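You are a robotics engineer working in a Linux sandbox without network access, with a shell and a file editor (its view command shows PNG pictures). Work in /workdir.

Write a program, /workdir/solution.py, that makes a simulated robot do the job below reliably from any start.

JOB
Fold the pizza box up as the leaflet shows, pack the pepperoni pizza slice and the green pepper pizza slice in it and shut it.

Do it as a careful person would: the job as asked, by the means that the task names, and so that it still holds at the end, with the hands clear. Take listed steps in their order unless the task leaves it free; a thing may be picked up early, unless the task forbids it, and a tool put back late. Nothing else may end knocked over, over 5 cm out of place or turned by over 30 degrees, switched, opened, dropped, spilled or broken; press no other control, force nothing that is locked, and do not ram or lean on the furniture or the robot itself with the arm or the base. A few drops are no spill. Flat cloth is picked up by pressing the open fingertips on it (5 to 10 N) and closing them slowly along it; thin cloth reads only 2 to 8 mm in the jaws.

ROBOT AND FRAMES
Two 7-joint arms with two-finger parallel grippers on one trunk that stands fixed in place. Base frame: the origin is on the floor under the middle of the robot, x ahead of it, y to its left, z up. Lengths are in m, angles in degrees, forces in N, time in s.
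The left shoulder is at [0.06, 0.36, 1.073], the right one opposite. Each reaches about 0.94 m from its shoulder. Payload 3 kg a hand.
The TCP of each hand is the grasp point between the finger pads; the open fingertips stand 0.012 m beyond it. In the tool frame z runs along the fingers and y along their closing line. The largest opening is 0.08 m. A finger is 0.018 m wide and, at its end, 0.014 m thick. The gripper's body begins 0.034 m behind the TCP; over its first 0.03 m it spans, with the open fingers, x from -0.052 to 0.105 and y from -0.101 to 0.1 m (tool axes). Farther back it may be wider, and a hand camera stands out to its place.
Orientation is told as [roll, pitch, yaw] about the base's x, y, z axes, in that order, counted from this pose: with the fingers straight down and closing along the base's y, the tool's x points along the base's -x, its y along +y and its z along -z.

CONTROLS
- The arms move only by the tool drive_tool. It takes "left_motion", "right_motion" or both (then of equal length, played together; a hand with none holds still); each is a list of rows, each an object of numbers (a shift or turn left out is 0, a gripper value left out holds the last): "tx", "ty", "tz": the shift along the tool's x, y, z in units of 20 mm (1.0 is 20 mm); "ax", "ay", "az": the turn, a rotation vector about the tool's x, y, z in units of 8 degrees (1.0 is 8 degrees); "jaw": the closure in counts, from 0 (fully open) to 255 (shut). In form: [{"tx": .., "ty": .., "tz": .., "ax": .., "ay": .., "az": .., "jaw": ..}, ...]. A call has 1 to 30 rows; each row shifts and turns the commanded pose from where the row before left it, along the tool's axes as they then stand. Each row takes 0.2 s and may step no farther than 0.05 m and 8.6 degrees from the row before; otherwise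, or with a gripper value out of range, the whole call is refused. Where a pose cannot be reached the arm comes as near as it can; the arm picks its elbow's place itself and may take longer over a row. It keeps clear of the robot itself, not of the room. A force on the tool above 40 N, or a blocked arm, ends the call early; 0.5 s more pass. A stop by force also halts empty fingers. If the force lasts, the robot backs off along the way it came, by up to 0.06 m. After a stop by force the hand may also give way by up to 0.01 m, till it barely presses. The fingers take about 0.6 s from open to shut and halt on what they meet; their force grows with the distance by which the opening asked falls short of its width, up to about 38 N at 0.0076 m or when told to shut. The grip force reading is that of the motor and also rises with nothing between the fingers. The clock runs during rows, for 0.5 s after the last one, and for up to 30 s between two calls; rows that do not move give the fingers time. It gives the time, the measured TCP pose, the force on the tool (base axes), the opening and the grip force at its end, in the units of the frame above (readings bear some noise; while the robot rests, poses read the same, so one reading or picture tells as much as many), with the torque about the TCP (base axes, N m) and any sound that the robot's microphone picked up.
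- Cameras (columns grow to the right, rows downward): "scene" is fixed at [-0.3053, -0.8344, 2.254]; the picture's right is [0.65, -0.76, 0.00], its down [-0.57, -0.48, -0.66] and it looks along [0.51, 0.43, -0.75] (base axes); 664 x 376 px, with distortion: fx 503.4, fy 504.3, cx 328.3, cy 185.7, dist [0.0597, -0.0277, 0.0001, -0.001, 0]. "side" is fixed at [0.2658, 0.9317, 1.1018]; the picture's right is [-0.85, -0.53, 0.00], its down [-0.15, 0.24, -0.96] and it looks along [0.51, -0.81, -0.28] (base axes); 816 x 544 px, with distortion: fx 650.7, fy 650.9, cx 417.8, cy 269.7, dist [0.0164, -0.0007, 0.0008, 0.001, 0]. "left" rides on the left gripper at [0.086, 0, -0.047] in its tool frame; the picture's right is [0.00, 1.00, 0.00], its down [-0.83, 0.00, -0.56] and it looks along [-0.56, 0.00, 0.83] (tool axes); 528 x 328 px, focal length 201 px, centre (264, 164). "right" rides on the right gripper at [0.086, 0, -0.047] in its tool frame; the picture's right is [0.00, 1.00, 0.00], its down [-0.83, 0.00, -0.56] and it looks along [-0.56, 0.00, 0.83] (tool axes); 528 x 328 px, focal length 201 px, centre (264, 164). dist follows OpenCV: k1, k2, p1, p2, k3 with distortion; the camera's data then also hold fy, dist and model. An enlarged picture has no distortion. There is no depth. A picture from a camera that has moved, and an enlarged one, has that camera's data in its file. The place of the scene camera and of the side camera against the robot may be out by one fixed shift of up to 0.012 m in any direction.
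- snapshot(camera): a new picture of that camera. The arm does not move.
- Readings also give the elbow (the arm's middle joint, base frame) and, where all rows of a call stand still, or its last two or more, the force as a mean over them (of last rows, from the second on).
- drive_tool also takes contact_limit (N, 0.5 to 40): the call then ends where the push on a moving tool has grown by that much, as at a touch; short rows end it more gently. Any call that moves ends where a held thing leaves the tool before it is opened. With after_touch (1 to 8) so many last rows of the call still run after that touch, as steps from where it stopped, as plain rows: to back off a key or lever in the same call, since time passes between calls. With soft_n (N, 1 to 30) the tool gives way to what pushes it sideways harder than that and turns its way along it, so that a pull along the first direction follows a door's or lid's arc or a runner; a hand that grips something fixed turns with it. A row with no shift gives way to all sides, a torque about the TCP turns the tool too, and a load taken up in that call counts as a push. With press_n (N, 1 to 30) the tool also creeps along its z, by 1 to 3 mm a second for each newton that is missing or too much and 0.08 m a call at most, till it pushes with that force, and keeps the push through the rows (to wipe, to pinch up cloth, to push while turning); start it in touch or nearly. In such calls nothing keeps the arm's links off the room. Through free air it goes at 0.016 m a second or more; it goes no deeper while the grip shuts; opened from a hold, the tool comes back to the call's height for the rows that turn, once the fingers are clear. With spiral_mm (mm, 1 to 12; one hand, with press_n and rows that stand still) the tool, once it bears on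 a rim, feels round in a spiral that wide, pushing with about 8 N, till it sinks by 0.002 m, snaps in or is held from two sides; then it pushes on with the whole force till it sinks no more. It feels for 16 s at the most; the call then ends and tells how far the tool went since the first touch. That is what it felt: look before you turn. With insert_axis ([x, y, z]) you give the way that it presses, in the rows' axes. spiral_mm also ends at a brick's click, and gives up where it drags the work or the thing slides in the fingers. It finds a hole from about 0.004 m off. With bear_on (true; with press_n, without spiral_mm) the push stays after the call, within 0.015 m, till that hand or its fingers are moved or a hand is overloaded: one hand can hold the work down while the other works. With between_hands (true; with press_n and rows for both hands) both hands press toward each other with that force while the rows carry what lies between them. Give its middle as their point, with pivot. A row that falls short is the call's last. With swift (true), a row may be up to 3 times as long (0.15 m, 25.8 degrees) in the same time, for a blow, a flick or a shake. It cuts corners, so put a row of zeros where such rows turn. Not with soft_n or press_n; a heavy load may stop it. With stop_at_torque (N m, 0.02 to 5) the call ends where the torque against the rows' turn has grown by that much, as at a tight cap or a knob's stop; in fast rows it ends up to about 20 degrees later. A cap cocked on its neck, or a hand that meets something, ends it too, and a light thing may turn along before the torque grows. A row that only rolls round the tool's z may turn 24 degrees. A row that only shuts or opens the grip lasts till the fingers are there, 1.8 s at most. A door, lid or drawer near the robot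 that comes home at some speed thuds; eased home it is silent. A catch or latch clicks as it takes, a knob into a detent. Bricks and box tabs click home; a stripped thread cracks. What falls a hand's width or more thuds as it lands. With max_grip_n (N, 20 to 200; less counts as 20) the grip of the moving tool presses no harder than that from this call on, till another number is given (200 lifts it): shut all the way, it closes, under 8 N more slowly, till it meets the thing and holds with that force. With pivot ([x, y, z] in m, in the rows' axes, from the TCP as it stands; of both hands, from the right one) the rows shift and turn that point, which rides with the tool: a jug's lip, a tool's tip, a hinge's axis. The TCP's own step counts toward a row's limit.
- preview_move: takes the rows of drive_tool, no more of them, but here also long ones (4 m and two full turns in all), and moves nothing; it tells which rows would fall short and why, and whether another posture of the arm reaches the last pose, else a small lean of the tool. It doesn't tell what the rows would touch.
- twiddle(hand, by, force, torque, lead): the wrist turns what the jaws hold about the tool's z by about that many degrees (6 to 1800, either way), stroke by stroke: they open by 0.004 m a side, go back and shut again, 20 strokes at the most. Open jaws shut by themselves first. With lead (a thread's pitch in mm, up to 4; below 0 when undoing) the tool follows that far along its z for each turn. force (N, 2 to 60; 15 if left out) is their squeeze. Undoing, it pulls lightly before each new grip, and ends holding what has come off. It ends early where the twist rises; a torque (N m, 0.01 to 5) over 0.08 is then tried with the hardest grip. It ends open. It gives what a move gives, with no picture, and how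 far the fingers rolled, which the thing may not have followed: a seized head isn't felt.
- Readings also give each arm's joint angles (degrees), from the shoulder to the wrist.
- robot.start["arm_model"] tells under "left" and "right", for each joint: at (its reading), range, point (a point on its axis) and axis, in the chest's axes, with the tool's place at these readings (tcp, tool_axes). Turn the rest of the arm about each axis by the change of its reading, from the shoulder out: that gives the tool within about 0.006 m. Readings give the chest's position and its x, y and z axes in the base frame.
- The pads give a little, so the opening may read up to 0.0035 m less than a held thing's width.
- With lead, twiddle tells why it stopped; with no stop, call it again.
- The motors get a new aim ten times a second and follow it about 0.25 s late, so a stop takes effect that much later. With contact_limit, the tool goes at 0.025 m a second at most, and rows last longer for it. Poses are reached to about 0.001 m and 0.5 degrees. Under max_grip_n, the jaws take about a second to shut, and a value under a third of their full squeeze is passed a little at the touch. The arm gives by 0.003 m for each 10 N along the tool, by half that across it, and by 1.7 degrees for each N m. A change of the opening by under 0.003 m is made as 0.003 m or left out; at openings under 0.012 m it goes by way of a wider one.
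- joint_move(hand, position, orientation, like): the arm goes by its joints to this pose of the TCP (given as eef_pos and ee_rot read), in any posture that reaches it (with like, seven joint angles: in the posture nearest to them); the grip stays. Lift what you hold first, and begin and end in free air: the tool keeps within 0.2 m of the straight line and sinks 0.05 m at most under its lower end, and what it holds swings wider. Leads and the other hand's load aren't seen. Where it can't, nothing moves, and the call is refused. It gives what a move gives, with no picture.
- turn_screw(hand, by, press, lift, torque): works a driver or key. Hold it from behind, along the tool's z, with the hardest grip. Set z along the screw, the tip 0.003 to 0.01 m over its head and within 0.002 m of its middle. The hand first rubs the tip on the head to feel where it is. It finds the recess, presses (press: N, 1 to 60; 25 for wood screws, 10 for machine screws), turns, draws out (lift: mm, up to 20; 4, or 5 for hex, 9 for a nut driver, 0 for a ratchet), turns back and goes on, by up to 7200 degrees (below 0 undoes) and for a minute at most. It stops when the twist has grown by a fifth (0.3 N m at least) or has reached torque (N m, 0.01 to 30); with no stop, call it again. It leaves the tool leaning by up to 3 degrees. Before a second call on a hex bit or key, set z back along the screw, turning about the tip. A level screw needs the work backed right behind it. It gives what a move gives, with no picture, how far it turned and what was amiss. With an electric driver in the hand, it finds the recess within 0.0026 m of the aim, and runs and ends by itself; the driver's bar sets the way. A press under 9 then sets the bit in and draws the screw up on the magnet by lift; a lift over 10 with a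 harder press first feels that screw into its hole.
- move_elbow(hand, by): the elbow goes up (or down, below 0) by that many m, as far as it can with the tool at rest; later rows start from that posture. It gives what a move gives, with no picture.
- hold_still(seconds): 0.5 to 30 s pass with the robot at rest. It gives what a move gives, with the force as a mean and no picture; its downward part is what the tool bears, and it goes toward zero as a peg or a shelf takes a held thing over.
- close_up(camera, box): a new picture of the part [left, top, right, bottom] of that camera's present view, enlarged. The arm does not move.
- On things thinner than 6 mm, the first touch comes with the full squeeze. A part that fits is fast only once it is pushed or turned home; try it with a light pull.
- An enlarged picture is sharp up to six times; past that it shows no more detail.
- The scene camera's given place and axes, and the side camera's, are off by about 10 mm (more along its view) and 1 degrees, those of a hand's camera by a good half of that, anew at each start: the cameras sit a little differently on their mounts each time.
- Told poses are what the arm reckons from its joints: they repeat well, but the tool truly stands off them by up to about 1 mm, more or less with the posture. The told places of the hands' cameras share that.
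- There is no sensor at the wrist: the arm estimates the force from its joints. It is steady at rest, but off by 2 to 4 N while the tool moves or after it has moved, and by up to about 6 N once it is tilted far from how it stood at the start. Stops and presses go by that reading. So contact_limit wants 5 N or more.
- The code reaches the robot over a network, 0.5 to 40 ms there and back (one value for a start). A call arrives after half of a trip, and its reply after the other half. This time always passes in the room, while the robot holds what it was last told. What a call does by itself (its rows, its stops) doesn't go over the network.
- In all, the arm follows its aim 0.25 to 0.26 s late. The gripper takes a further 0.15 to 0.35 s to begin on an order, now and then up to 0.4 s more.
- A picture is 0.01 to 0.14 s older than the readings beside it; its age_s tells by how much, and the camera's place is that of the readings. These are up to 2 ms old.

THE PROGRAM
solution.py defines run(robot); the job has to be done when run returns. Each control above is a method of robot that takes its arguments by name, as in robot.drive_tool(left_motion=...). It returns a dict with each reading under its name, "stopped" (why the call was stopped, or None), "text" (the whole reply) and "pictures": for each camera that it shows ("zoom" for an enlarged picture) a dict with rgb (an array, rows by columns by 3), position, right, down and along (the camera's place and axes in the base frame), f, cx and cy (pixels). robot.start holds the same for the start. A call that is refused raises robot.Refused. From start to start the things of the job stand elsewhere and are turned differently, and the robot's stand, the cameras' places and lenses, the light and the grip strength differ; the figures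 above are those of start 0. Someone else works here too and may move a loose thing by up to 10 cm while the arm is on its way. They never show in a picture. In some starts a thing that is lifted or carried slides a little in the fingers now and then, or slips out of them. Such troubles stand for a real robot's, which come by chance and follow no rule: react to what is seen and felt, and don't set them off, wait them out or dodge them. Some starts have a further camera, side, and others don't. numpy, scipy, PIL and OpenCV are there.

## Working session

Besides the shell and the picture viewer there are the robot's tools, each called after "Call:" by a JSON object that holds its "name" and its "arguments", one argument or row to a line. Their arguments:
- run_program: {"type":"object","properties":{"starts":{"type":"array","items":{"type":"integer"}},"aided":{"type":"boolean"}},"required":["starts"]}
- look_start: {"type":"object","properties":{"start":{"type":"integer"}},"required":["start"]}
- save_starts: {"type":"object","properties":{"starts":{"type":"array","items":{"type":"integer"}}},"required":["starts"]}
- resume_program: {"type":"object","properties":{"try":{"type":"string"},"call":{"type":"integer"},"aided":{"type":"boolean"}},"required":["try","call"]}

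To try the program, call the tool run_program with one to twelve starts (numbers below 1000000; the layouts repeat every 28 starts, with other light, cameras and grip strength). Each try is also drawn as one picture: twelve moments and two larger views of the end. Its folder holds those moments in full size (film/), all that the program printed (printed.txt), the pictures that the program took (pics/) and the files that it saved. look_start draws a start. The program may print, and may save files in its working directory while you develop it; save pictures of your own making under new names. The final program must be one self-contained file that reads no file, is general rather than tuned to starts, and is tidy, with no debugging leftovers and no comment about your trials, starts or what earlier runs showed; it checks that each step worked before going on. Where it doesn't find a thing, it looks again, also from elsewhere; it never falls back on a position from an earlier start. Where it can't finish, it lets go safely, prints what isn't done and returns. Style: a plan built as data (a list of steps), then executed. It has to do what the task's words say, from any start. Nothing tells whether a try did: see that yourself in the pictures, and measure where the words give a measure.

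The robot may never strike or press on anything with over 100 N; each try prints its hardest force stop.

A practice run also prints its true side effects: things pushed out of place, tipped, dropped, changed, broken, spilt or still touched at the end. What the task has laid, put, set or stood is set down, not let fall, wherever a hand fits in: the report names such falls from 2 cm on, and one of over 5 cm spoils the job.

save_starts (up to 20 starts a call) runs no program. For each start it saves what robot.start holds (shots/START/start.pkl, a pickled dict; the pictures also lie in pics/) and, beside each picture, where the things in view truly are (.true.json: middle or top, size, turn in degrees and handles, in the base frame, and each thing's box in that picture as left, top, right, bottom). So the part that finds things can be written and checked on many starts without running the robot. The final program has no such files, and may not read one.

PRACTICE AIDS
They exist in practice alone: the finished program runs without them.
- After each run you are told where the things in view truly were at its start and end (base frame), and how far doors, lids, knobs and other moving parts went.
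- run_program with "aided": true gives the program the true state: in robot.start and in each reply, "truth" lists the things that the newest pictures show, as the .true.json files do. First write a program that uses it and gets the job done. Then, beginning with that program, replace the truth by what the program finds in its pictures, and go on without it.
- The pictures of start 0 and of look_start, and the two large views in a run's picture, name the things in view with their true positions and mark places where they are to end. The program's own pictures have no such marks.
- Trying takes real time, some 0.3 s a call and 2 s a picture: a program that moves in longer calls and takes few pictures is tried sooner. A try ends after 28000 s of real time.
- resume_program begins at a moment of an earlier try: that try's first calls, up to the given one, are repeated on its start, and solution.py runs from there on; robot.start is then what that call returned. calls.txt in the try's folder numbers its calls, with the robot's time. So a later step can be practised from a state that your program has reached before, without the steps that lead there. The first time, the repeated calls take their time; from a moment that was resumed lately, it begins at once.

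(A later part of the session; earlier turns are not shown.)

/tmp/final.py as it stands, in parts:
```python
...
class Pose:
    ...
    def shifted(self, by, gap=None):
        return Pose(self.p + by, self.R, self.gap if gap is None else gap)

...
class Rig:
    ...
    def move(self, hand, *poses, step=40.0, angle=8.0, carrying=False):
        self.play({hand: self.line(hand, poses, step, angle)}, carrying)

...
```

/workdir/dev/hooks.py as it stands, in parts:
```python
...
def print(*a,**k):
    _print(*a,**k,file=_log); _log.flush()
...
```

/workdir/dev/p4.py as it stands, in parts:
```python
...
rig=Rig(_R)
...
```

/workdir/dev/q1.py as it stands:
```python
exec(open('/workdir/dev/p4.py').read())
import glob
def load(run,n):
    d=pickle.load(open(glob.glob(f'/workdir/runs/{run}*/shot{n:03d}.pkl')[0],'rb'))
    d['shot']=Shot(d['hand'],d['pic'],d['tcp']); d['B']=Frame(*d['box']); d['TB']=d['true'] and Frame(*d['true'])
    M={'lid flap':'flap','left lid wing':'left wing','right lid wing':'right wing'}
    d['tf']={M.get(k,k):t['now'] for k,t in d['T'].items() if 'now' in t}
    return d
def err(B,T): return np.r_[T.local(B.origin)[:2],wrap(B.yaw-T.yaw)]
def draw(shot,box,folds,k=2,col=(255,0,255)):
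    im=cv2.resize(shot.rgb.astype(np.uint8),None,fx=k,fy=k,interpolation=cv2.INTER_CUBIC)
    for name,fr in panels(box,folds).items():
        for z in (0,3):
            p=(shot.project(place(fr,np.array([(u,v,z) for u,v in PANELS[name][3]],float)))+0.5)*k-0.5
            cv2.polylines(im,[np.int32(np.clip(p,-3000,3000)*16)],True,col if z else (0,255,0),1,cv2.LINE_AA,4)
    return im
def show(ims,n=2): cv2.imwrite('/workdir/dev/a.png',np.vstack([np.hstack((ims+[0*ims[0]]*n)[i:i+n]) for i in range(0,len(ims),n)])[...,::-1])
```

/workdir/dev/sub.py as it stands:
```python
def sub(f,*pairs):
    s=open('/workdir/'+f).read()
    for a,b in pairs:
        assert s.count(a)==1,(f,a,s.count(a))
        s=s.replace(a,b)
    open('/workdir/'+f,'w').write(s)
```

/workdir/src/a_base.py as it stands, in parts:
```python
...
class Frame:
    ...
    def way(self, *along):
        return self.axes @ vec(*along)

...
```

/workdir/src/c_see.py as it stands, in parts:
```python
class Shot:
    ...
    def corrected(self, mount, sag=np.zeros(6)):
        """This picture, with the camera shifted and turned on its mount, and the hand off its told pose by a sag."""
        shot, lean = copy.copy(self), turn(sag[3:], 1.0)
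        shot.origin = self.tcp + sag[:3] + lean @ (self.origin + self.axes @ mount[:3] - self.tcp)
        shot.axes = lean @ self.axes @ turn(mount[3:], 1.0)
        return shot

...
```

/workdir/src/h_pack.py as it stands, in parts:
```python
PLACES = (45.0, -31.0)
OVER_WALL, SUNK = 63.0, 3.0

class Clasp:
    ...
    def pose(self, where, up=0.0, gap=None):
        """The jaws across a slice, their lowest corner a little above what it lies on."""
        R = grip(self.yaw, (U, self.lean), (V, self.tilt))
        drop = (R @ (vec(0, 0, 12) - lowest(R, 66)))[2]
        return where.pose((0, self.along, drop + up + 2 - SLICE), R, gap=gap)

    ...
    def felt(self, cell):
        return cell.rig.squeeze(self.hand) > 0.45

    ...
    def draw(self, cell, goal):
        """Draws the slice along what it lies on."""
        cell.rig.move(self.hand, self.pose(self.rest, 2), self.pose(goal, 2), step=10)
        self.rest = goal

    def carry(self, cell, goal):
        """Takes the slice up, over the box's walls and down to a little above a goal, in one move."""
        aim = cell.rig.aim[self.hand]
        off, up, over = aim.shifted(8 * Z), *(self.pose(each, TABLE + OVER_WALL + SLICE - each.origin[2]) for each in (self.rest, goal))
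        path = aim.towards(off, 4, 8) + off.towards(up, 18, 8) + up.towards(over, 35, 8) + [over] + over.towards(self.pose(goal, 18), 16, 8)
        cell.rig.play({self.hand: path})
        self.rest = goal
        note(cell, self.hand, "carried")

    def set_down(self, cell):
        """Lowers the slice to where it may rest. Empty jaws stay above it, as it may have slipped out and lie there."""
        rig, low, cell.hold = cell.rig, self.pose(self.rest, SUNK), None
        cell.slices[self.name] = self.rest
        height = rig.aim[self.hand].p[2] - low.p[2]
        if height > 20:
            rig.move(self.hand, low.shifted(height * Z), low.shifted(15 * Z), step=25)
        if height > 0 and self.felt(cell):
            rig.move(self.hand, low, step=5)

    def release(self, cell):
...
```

```bash
cd /workdir && cat > /tmp/e1.py <<'E'
exec(open('/workdir/dev/sub.py').read())
sub('src/h_pack.py',
('OVER_WALL, SUNK = 63.0, 3.0','OVER_WALL, SUNK = 76.0, 3.0'),
('''        """Takes the slice up, over the box's walls and down to a little above a goal, in one move."""''',
 '''        """Takes the slice up, over the box's walls even if it has slid down to the fingertips, and down to a little above a goal."""'''),
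('''        """Lowers the slice to where it may rest. Empty jaws stay above it, as it may have slipped out and lie there."""
        rig, low, cell.hold = cell.rig, self.pose(self.rest, SUNK), None
        cell.slices[self.name] = self.rest
        height = rig.aim[self.hand].p[2] - low.p[2]
        if height > 20:
            rig.move(self.hand, low.shifted(height * Z), low.shifted(15 * Z), step=25)
        if height > 0 and self.felt(cell):
            rig.move(self.hand, low, step=5)
''','''        """Lowers the slice to its goal, or takes it back if it is stuck on the way. Empty jaws stay higher, as it may lie under them."""
        rig, low, cell.hold = cell.rig, self.pose(self.rest, SUNK), None
        cell.slices[self.name] = self.rest
        aim = rig.aim[self.hand]
        height = aim.p[2] - low.p[2]
        if height > 20:
            rig.move(self.hand, aim.shifted(45 * Z), low.shifted((height + 45) * Z), low.shifted(15 * Z), step=25)
        if height > 0 and self.felt(cell) and np.linalg.norm((rig.aim[self.hand].p - low.p)[:2]) < 10:
            rig.move(self.hand, low, step=5)
'''))
E
python3 /tmp/e1.py; cat > /tmp/t7.py <<'E'
exec(open('/workdir/dev/q1.py').read())
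ims=[]
for r,n in (('097_start63',89),('097_start63',67)):
    d=load(r,n); s=d['shot'].corrected(d['mount']); 
    bare=np.unpackbits(d['bare'])[:328*528].reshape(328,528)
    print(err(d['B'],d['TB']),d['folds'],d['tf'])
    s.rgb=s.rgb*(0.6+0.4*bare[...,None])
    im=draw(s,d['B'],d['folds'],k=2)
    ims.append(cv2.resize(im,None,fx=0.75,fy=0.75,interpolation=cv2.INTER_AREA))
show(ims)
E
ls runs/097_start63/shot0*; python3 /tmp/t7.py; sed -n 1,14p runs/097_start63/log.txt | cut -c1-150
```

```text
runs/097_start63/shot007.pkl
runs/097_start63/shot008.pkl
runs/097_start63/shot012.pkl
runs/097_start63/shot014.pkl
runs/097_start63/shot016.pkl
runs/097_start63/shot018.pkl
runs/097_start63/shot020.pkl
runs/097_start63/shot022.pkl
runs/097_start63/shot043.pkl
runs/097_start63/shot067.pkl
runs/097_start63/shot089.pkl
runs/097_start63/shot097.pkl
[-22.2   0.6   0. ] {'left side': 83.655} {'left back ear': -1.0, 'back wall': -0.0, 'left side': 80.8, 'left wing': 0.0, 'lid': 0.0, 'right back ear': 0.1, 'left front ear': -1.0, 'right side': 0.1, 'right wing': 0.0, 'front wall': 0.1, 'flap': 0.0, 'wall top': -0.0, 'inner wall': -0.0, 'right front ear': 0.0}
[-15.6   1.6  -0.5] {'left side': np.float64(34.30607641568145)} {'left back ear': 0.1, 'back wall': -0.0, 'left side': 36.3, 'left wing': -0.0, 'lid': 0.0, 'right back ear': 0.1, 'left front ear': -0.0, 'right side': 0.1, 'right wing': 0.0, 'front wall': 0.0, 'flap': 0.0, 'wall top': 0.0, 'inner wall': -0.0, 'right front ear': 0.0}
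STATE 8 gauge the left camera
CAL 20 left [-6.1 -0.1 -2.1 -0.1 -0.4 -0.2] err [-0.6  1.   0. ]
STATE 20 fold up one side
JOINT 21 left 7 [ 59.  21. -44. 131.  26.  36. 115.]
LOOK 22 l [628. 203.  28.] moved 0.1 err [-0.8  1.1  0. ] [63  0]  | 
MERIT [61. 61. 49. 52.]
LOOK 43 l [632. 206.  28.] moved 0.9 err [-0.4  1.8  0. ] [61  0] Lside=17 | Lside=15
MERIT [21. 62. 57. 55.]
LOOK 67 l [644. 212.  29.] moved 15.3 err [-1.4  1.   0. ] [62  0] Lside=40 | Lside=36
MERIT [-100.   19.   -5.   -5.]
MERIT [-40.  -6. -79. -24.]
LOST 89 left [44 25] Lside=81
Could not fold up one side: the box is not where it was.
JOINT 92 left 7 [ 67.  19. -54. 128.  23.  43. 116.]
```

View /workdir/dev/a.png

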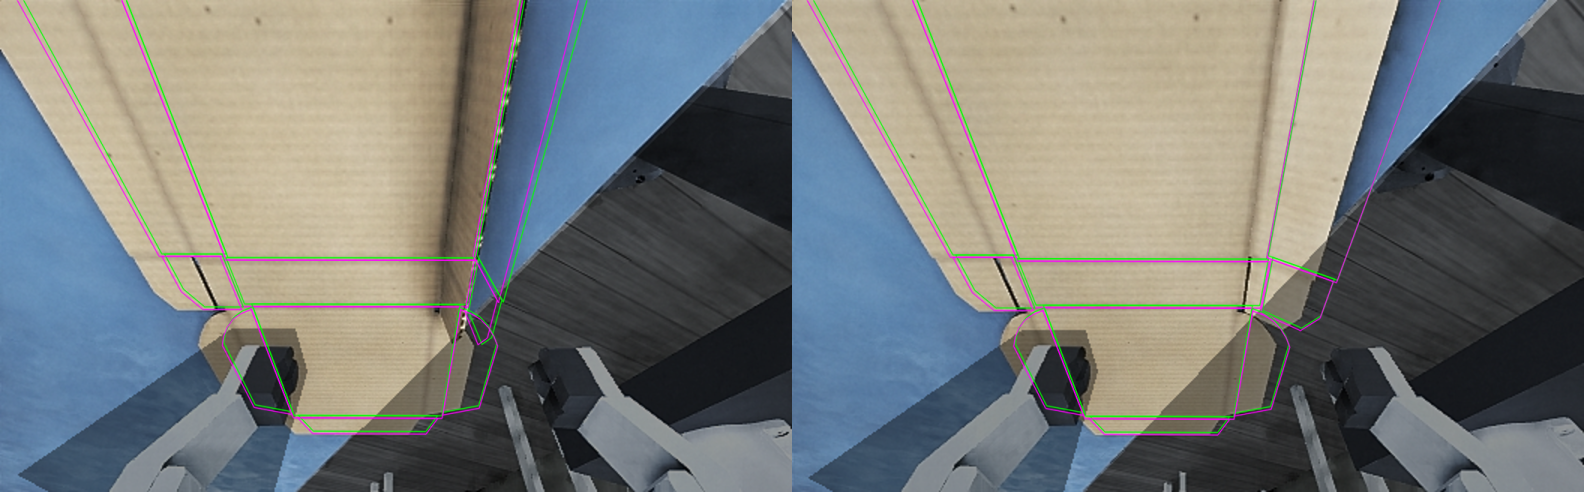

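```bash
cd /workdir; ls; wc -l src/*.py; cat dev/mk.sh; cat dev/full.py; cat dev/final.py; cat dev/head.txt
```

```text
__pycache__
dev
pics
runs
shots
solution.py
src
start0
  324 src/a_base.py
   42 src/b_box.py
  243 src/c_see.py
  234 src/d_cell.py
  164 src/e_place.py
  146 src/e_side.py
  178 src/f_tray.py
  196 src/g_lid.py
  169 src/h_pack.py
  113 src/i_plan.py
 1809 total
#!/bin/bash
# mk.sh driver.py [statefile]
cd /workdir; { cat src/[a-y]_*.py dev/armmodel.txt
if [ -n "$2" ]; then echo "STATE='$(cat $2)'; N0=$((10#$(basename $2 .b64 | tr -d a-z))); AIDED=True"; else echo "STATE=None; N0=0; AIDED=False"; fi
cat dev/hooks.py $1; } > solution.py; python3 -m py_compile solution.py

"""Builds solution.py from src without the development lines."""
import ast,glob,re,sys
src=''.join(open(f).read() for f in sorted(glob.glob('/workdir/src/[a-y]_*.py')))
out=[l for l in src.split('\n') if not re.match(r'\s*(for hand in HANDS: )?(note|begin)\(',l) and not re.search(r'print\("[A-Z]{4,}"',l)]
text=open('/workdir/dev/head.txt').read()+'\n'.join(out)
ast.parse(text)
open(sys.argv[1] if len(sys.argv)>1 else '/workdir/solution.py','w').write(text)
print(len(text.split('\n')),'lines; longest',max(map(len,text.split('\n'))))
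"""Folds a pizza box from its flat blank, packs two slices in it and shuts it.

The job is the list PLAN at the end of this file. Each step has a test of its being done, which rests on what the hands'
cameras see of the box's outline, on the jaws' opening and on the clicks of the tabs. A step that fails is tried again
after a new look at the table. Between steps the box is slid to where the hands can reach what comes next.
"""
```

```bash
cd /workdir; cat src/a_base.py src/b_box.py
```

```text
import copy
import re
from collections import Counter, namedtuple
from functools import partial

import cv2
import numpy as np
from scipy.optimize import least_squares
from scipy.spatial.transform import Rotation

# Lengths are in millimetres and angles in degrees, except in calls to the robot.
HANDS = ("left", "right")
U, V, Z = np.eye(3)
DOWN = np.diag([-1.0, 1.0, -1.0])
CRAMPED, STRETCHED = 240.0, 719.0
PATIENCE = 10


class Trouble(Exception):
    """A step could not be done."""


class Stopped(Trouble):
    """The robot ended a move early."""


def vec(*xyz):
    return np.array(xyz, float)


def turn(axis, angle):
    return cv2.Rodrigues(np.asarray(axis, float) * np.radians(angle))[0]


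def cos(angle):
    return np.cos(np.radians(angle))


def sin(angle):
    return np.sin(np.radians(angle))


def wrap(angle):
    return (angle + 180.0) % 360.0 - 180.0


class Pose:
    """A place and orientation of the TCP, and the opening of the jaws (None keeps it)."""

    def __init__(self, p, R, gap=None):
        self.p, self.R, self.gap = np.array(p, float), R, gap

    def shifted(self, by, gap=None):
        return Pose(self.p + by, self.R, self.gap if gap is None else gap)

    def back(self, by, gap=None):
        return self.shifted(-by * self.R[:, 2], gap)

    def towards(self, other, step, angle):
        """Poses in even steps along the straight way to another pose."""
        rv = Rotation.from_matrix(self.R.T @ other.R).as_rotvec()
        n = int(np.ceil(max(np.linalg.norm(other.p - self.p) / step, np.degrees(np.linalg.norm(rv)) / angle, 1)))
        return [Pose(self.p + (other.p - self.p) * k / n, self.R @ Rotation.from_rotvec(rv * k / n).as_matrix(), other.gap)
                for k in range(1, n + 1)]


class Arm:
    """Kinematics of one arm, used to choose postures with the elbow up and out."""

    def __init__(self, model, chest, chest_axes, outward):
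        A = np.array(chest_axes, float).T
        self.at = np.array(model["at"], float)
        self.range = np.array(model["range"], float)
        self.points = 1000 * (np.array(model["point"]) @ A.T + chest)
        self.axes = np.array(model["axis"]) @ A.T
        self.axes /= np.linalg.norm(self.axes, axis=1)[:, None]
        self.tcp = 1000 * (A @ model["tcp"] + chest)
        self.tool = Rotation.from_matrix(A @ np.array(model["tool_axes"]).T).as_matrix()
        self.outward = outward

    def forward(self, q):
        """The joints' points and axes, and the tool's place and orientation."""
        turns = Rotation.from_rotvec(self.axes * np.radians(q - self.at)[:, None]).as_matrix()
        R, t, points, axes = np.eye(3), np.zeros(3), [], []
        for step, point, axis in zip(turns, self.points, self.axes):
            points.append(R @ point + t)
            axes.append(R @ axis)
            R, t = R @ step, t + R @ (point - step @ point)
        return np.array(points), np.array(axes), R @ self.tcp + t, R @ self.tool

    def compliance(self, q):
        """How far the tool gives, in millimetres for each newton."""
        points, axes, p, R = self.forward(np.array(q, float))
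        J = np.cross(axes, (p - points) / 1000).T
        return J @ np.diag([0.45, 0.45, 0.58, 0.58, 1.0, 1.0, 1.0]) @ J.T + 0.2 * np.eye(3) + 0.12 * np.outer(R[:, 2], R[:, 2])

    def span(self, p, along):
        """How far the wrist is from the shoulder with the TCP at these places and the fingers in this direction."""
        wrist = p - 207 * along - self.points[1]
        lengthwise = (wrist * along).sum(axis=-1)
        return np.hypot(np.linalg.norm(wrist - lengthwise[..., None] * along, axis=-1) - 88, lengthwise)

    def spare(self, p, along):
        """How much farther the arm could stretch."""
        return STRETCHED - self.span(p, along)

    def posture(self, pose, swivel=15.0, near=None, margin=4.0):
        """Joint angles for a pose (next to given ones, if any), and by how much they miss it."""
        def misfit(q):
            points, _, p, R = self.forward(q)
            reach, upper = points[4] - points[0], points[3] - points[0]
            side = np.cross(Z, reach) * self.outward
            side /= np.linalg.norm(side)
            up = np.cross(reach, side) * self.outward / np.linalg.norm(reach)
            swing = np.degrees(np.arctan2(upper @ side, upper @ up))
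            twist = np.degrees(Rotation.from_matrix(R @ pose.R.T).as_rotvec())
            return np.r_[p - pose.p, 2 * twist, 0.02 * (swing - swivel), 0.002 * q[[0, 2, 4]]]

        low, high = self.range[:, 0] + margin, self.range[:, 1] - margin
        best = None
        for guess in [vec(0, 15, 0, 110, 0, 55, roll) for roll in (-45, -150, 60)] if near is None else [near]:
            fit = least_squares(misfit, np.clip(guess, low + 0.1, high - 0.1), bounds=(low, high), x_scale=30.0, max_nfev=60)
            if best is None or fit.cost < best.cost:
                best = fit
            if best.cost < 0.1:
                break
        return best.x, np.linalg.norm(best.fun[:6])


class Rig:
    """The two arms: keeps what they were told and what they last read."""

    def __init__(self, robot):
        self.robot = robot
        self.read = robot.start
        chest, axes = np.array(self.read["chest position"]), self.read["chest axes"]
        self.arms = {h: Arm(self.read["arm_model"][h], chest, axes, 1 if h == "left" else -1) for h in HANDS}
        self.aim = {h: self.pose(h) for h in HANDS}
        self.clicks, self.patience = 0, PATIENCE

    def call(self, name, **args):
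        reply = getattr(self.robot, name)(**args)
        self.clicks += sum(line.count("click") for line in reply["text"].splitlines() if "heard" in line)
        if "left_eef_pos" in reply:
            self.read = reply
        return reply

    def pose(self, hand):
        R = Rotation.from_euler("xyz", self.read[hand + "_ee_rot"], degrees=True).as_matrix() @ DOWN
        return Pose(1000 * np.array(self.read[hand + "_eef_pos"]), R)

    def force(self, hand):
        return np.array(self.read[hand + "_wrist_force"], float)

    def squeeze(self, hand):
        return self.read[hand + "_grip_force"]

    def gap(self, hand):
        return 1000 * self.read[hand + "_grip_width"]

    def give(self, hand, push):
        """How far beyond a thing the aim has to lie for the tool to push it with this force."""
        return self.arms[hand].compliance(self.read[hand + "_joint angles"]) @ push

    def rows(self, hand, poses):
        last, rows = self.aim[hand], []
        for pose in poses:
            shift = last.R.T @ (pose.p - last.p) / 20
            twist = np.degrees(Rotation.from_matrix(last.R.T @ pose.R).as_rotvec()) / 8
            row = {k: round(float(x), 5) for k, x in zip(("tx", "ty", "tz", "ax", "ay", "az"), (*shift, *twist))}
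            if pose.gap is not None:
                row["jaw"] = float(np.clip(255 * (1 - pose.gap / 80), 0, 255))
            rows.append(row)
            last = pose
        return rows

    def line(self, hand, poses, step=40.0, angle=8.0):
        """The rows' poses from the hand's present aim through the given poses."""
        out = [self.aim[hand]]
        for pose in poses:
            out += out[-1].towards(pose, step, angle)
        return out[1:]

    def play(self, paths, carrying=False):
        """Plays one path of poses for each given hand. Card that springs out of the jaws ends it only if it is being carried."""
        n = max(map(len, paths.values()))
        paths = {h: path + [path[-1]] * (n - len(path)) for h, path in paths.items()}
        parts = {h: path[:30] for h, path in paths.items()}
        reply = self.call("drive_tool", **{h + "_motion": self.rows(h, part) for h, part in parts.items()})
        self.aim.update({h: part[-1] for h, part in parts.items()})
        if "held thing" in (reply["stopped"] or "") and self.patience > 0 and not carrying:
            row = min(int(re.search(r"row (\d+)", reply["stopped"]).group(1)), n - 1)
            rest = {h: paths[h][row:] if h in paths else [self.aim[h].shifted(0)] for h in HANDS}
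            self.aim, self.patience = {h: self.pose(h) for h in HANDS}, self.patience - 1
            self.play({h: self.line(h, path[:1], 10, 4) for h, path in rest.items()})
            return self.play({h: rest[h] for h in paths})
        self.confirm(reply, paths)
        if n > 30:
            self.play({h: path[30:] for h, path in paths.items()}, carrying)

    def confirm(self, reply, hands):
        if reply["stopped"]:
            self.aim = {h: self.pose(h) for h in HANDS}
            raise Stopped(reply["stopped"])
        if "out of reach" in reply["text"]:
            self.aim.update({h: self.pose(h) for h in hands})
            raise Trouble("a pose was out of reach")

    def move(self, hand, *poses, step=40.0, angle=8.0, carrying=False):
        self.play({hand: self.line(hand, poses, step, angle)}, carrying)

    def shift(self, hand, by, gap=None, step=40.0):
        self.move(hand, self.aim[hand].shifted(by, gap), step=step)

    def jaws(self, hand, gap, rows=3):
        self.play({hand: [self.aim[hand].shifted(0, gap)] * rows})

    def wait(self, seconds):
        self.call("hold_still", seconds=seconds)

    def postures(self, hand, poses, swivel=15.0, margin=4.0):
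        """Joint angles for poses that follow each other, with the elbow up and out, and the worst miss."""
        best = ([], np.inf)
        for order in (-1, 1):
            angles, misses = [None], []
            for pose in poses[::order]:
                q, miss = self.arms[hand].posture(pose, swivel, angles[-1], margin)
                angles.append(q)
                misses.append(miss)
            best = min(best, (angles[1:][::order], max(misses)), key=lambda each: each[1])
            if best[1] < 1:
                break
        return best

    def swing(self, hand, pose, q):
        """Goes by the joints to a pose in a given posture."""
        angles = Rotation.from_matrix(pose.R @ DOWN).as_euler("xyz", degrees=True)
        reply = self.call("joint_move", hand=hand, position=(pose.p / 1000).tolist(), orientation=angles.tolist(), like=q.tolist())
        self.aim[hand] = Pose(pose.p, pose.R)
        self.confirm(reply, [hand])

    def settle(self, hand, pose):
        """Moves the aim so that the hand's reading comes to a pose. Gives the pose's correction as a function."""
        now, aim = self.pose(hand), self.aim[hand]
        offset, twist = aim.p - now.p, aim.R @ now.R.T

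        def corrected(other):
            return Pose(other.p + offset, twist @ other.R, other.gap)

        self.move(hand, corrected(pose), step=3.0)
        return corrected

    def touch(self, hand, pose):
        """Lowers the hand onto what it should meet at a pose. Gives how much higher it met it."""
        self.move(hand, pose.shifted(10 * Z), step=20)
        self.play({hand: self.line(hand, [pose.shifted(2 * Z)], 4) + pose.shifted(2 * Z).towards(pose.shifted(self.give(hand, -6 * Z) - Z), 1.2, 8)})
        return self.pose(hand).p[2] - pose.p[2]


class Frame:
    """A set of axes u, v, z. On the box, u runs across it, v toward its lid and z up from the table."""

    def __init__(self, origin, axes):
        self.origin = np.array(origin, float)
        self.axes = axes if np.ndim(axes) else turn(Z, axes)
        self.yaw = np.degrees(np.arctan2(self.axes[1, 0], self.axes[0, 0]))

    def point(self, *at):
        return self.origin + self.axes @ vec(*at)

    def way(self, *along):
        return self.axes @ vec(*along)

    def local(self, p):
        return (np.asarray(p) - self.origin) @ self.axes

    def turned(self, about, axis, angle):
        """These axes, turned about a line through one of their points."""
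        R = turn(axis, angle)
        return Frame(self.point(*(about - R @ about)), self.axes @ R)

    def pose(self, at, R, spot=(0, 0, 12), gap=None):
        """The pose that brings a spot of the tool to a point, with the orientation R in these axes."""
        return Pose(self.point(*(vec(*at) - R @ vec(*spot))), self.axes @ R, gap)


def tool(along, camera):
    """The orientation with the fingers along one direction and the camera toward another."""
    z = vec(*along) / np.linalg.norm(along)
    y = np.cross(z, camera)
    y /= np.linalg.norm(y)
    return np.c_[np.cross(y, z), y, z]


def grip(yaw, *leans):
    """Fingers down, turned about z and then leant about further axes. At yaw 0 the jaws close along v."""
    R = turn(Z, yaw) @ DOWN
    for axis, angle in leans:
        R = turn(axis, angle) @ R
    return R


def lowest(R, gap):
    """The middle of the fingertips' lowest corner, edge or face, in tool axes."""
    corners = np.array([(x, y, 12) for x in (-9, 9) for y in (-gap / 2 - 14, gap / 2 + 14)], float)
    height = corners @ R[2]
    return corners[height < height.min() + 0.05].mean(axis=0)


def between(keys, step):
    """Rows of numbers from key to key, changing by no more than a step."""
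    keys = np.array(keys, float)
    return [a + (b - a) * k for a, b in zip(keys, keys[1:]) for k in np.linspace(0, 1, int(np.max(np.abs(b - a) / step)) + 2)[1:]]


def stepped(make, keys):
    """A path through keys along which the opening changes in steps that the jaws can follow."""
    path = []
    for a, b in zip(np.array(keys, float), np.array(keys[1:], float)):
        first, last = make(*a), make(*b)
        n = max(1, round(abs(first.gap - last.gap) / 4), int(np.linalg.norm(first.p - last.p) / 12))
        for k in range(1, n + 1):
            path += [make(*(a + (b - a) * (k - lag) / n)).shifted(0, make(*(a + (b - a) * k / n)).gap) for lag in (0.7, 0.3, 0)]
    return path


TABLE, CARD, BOARD, SLICE = 740.0, 3.0, 12.0, 14.0

# The flat blank in the box's axes. Each panel: its parent, a point on its crease, the way it extends, its outline.
def mirrored(half):
    return half + [(-u, v) for u, v in reversed(half)]


PANELS = {
    "base": (None, (0, 0), None, mirrored([(91.5, -96.5), (91.5, 96.5)])),
    "front wall": ("base", (0, -96.5), -V, mirrored([(93, -96.5), (93, -144.5)])),
    "wall top": ("front wall", (0, -144.5), -V, mirrored([(89, -144.5), (89, -151.3)])),
    "inner wall": ("wall top", (0, -151.3), -V,
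                   mirrored([(89, -151.3), (86, -198), (66, -198), (64, -200.8), (32, -200.8), (30, -198)])),
    "back wall": ("base", (0, 96.5), V, mirrored([(93, 96.5), (93, 144.7)])),
    "lid": ("back wall", (0, 144.7), V, mirrored([(87, 144.7), (87, 327.7)])),
    "flap": ("lid", (0, 327.7), V, mirrored([(82, 327.7), (70.3, 366.8)])),
}
for SIGN, NAME in ((-1, "left"), (1, "right")):
    for PART, PARENT, CREASE, WAY, OUTLINE in (
            ("side", "base", (91.5, 0), SIGN * U, [(91.5, -93.2), (139.5, -93.2), (139.5, 93.2), (91.5, 93.2)]),
            ("front ear", NAME + " side", (115, -93.2), -V, [(95, -93.2), (137.5, -93.2), (137.5, -133.5), (127.8, -153.5), (95, -153.5)]),
            ("back ear", NAME + " side", (115, 93.2), V, [(95, 93.2), (137.5, 93.2), (137.5, 128.2), (127.6, 148.2), (95, 148.2)]),
            ("wing", "lid", (87, 240), SIGN * U, [(87, 148), (97, 153), (106, 160), (114, 170), (121, 182), (126.7, 195), (126.7, 304.7), (87, 320)])):
        PANELS[NAME + " " + PART] = (PARENT, (SIGN * CREASE[0], CREASE[1]), WAY, [(SIGN * u, v) for u, v in OUTLINE])


def panel(box, name, folds):
    """The axes that carry the flat blank's coordinates of a panel to where it stands with these folds."""
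    parent, crease, way, _ = PANELS[name]
    if parent is None:
        return box
    return panel(box, parent, folds).turned(vec(*crease, 1.5), np.cross(way, Z), folds.get(name, 0.0))


def panels(box, folds):
    frames = {None: box}
    for name, (parent, crease, way, _) in PANELS.items():
        frames[name] = frames[parent].turned(vec(*crease, 1.5), vec(way[1], -way[0], 0), folds[name]) if folds.get(name) else frames[parent]
    del frames[None]
    return frames
```

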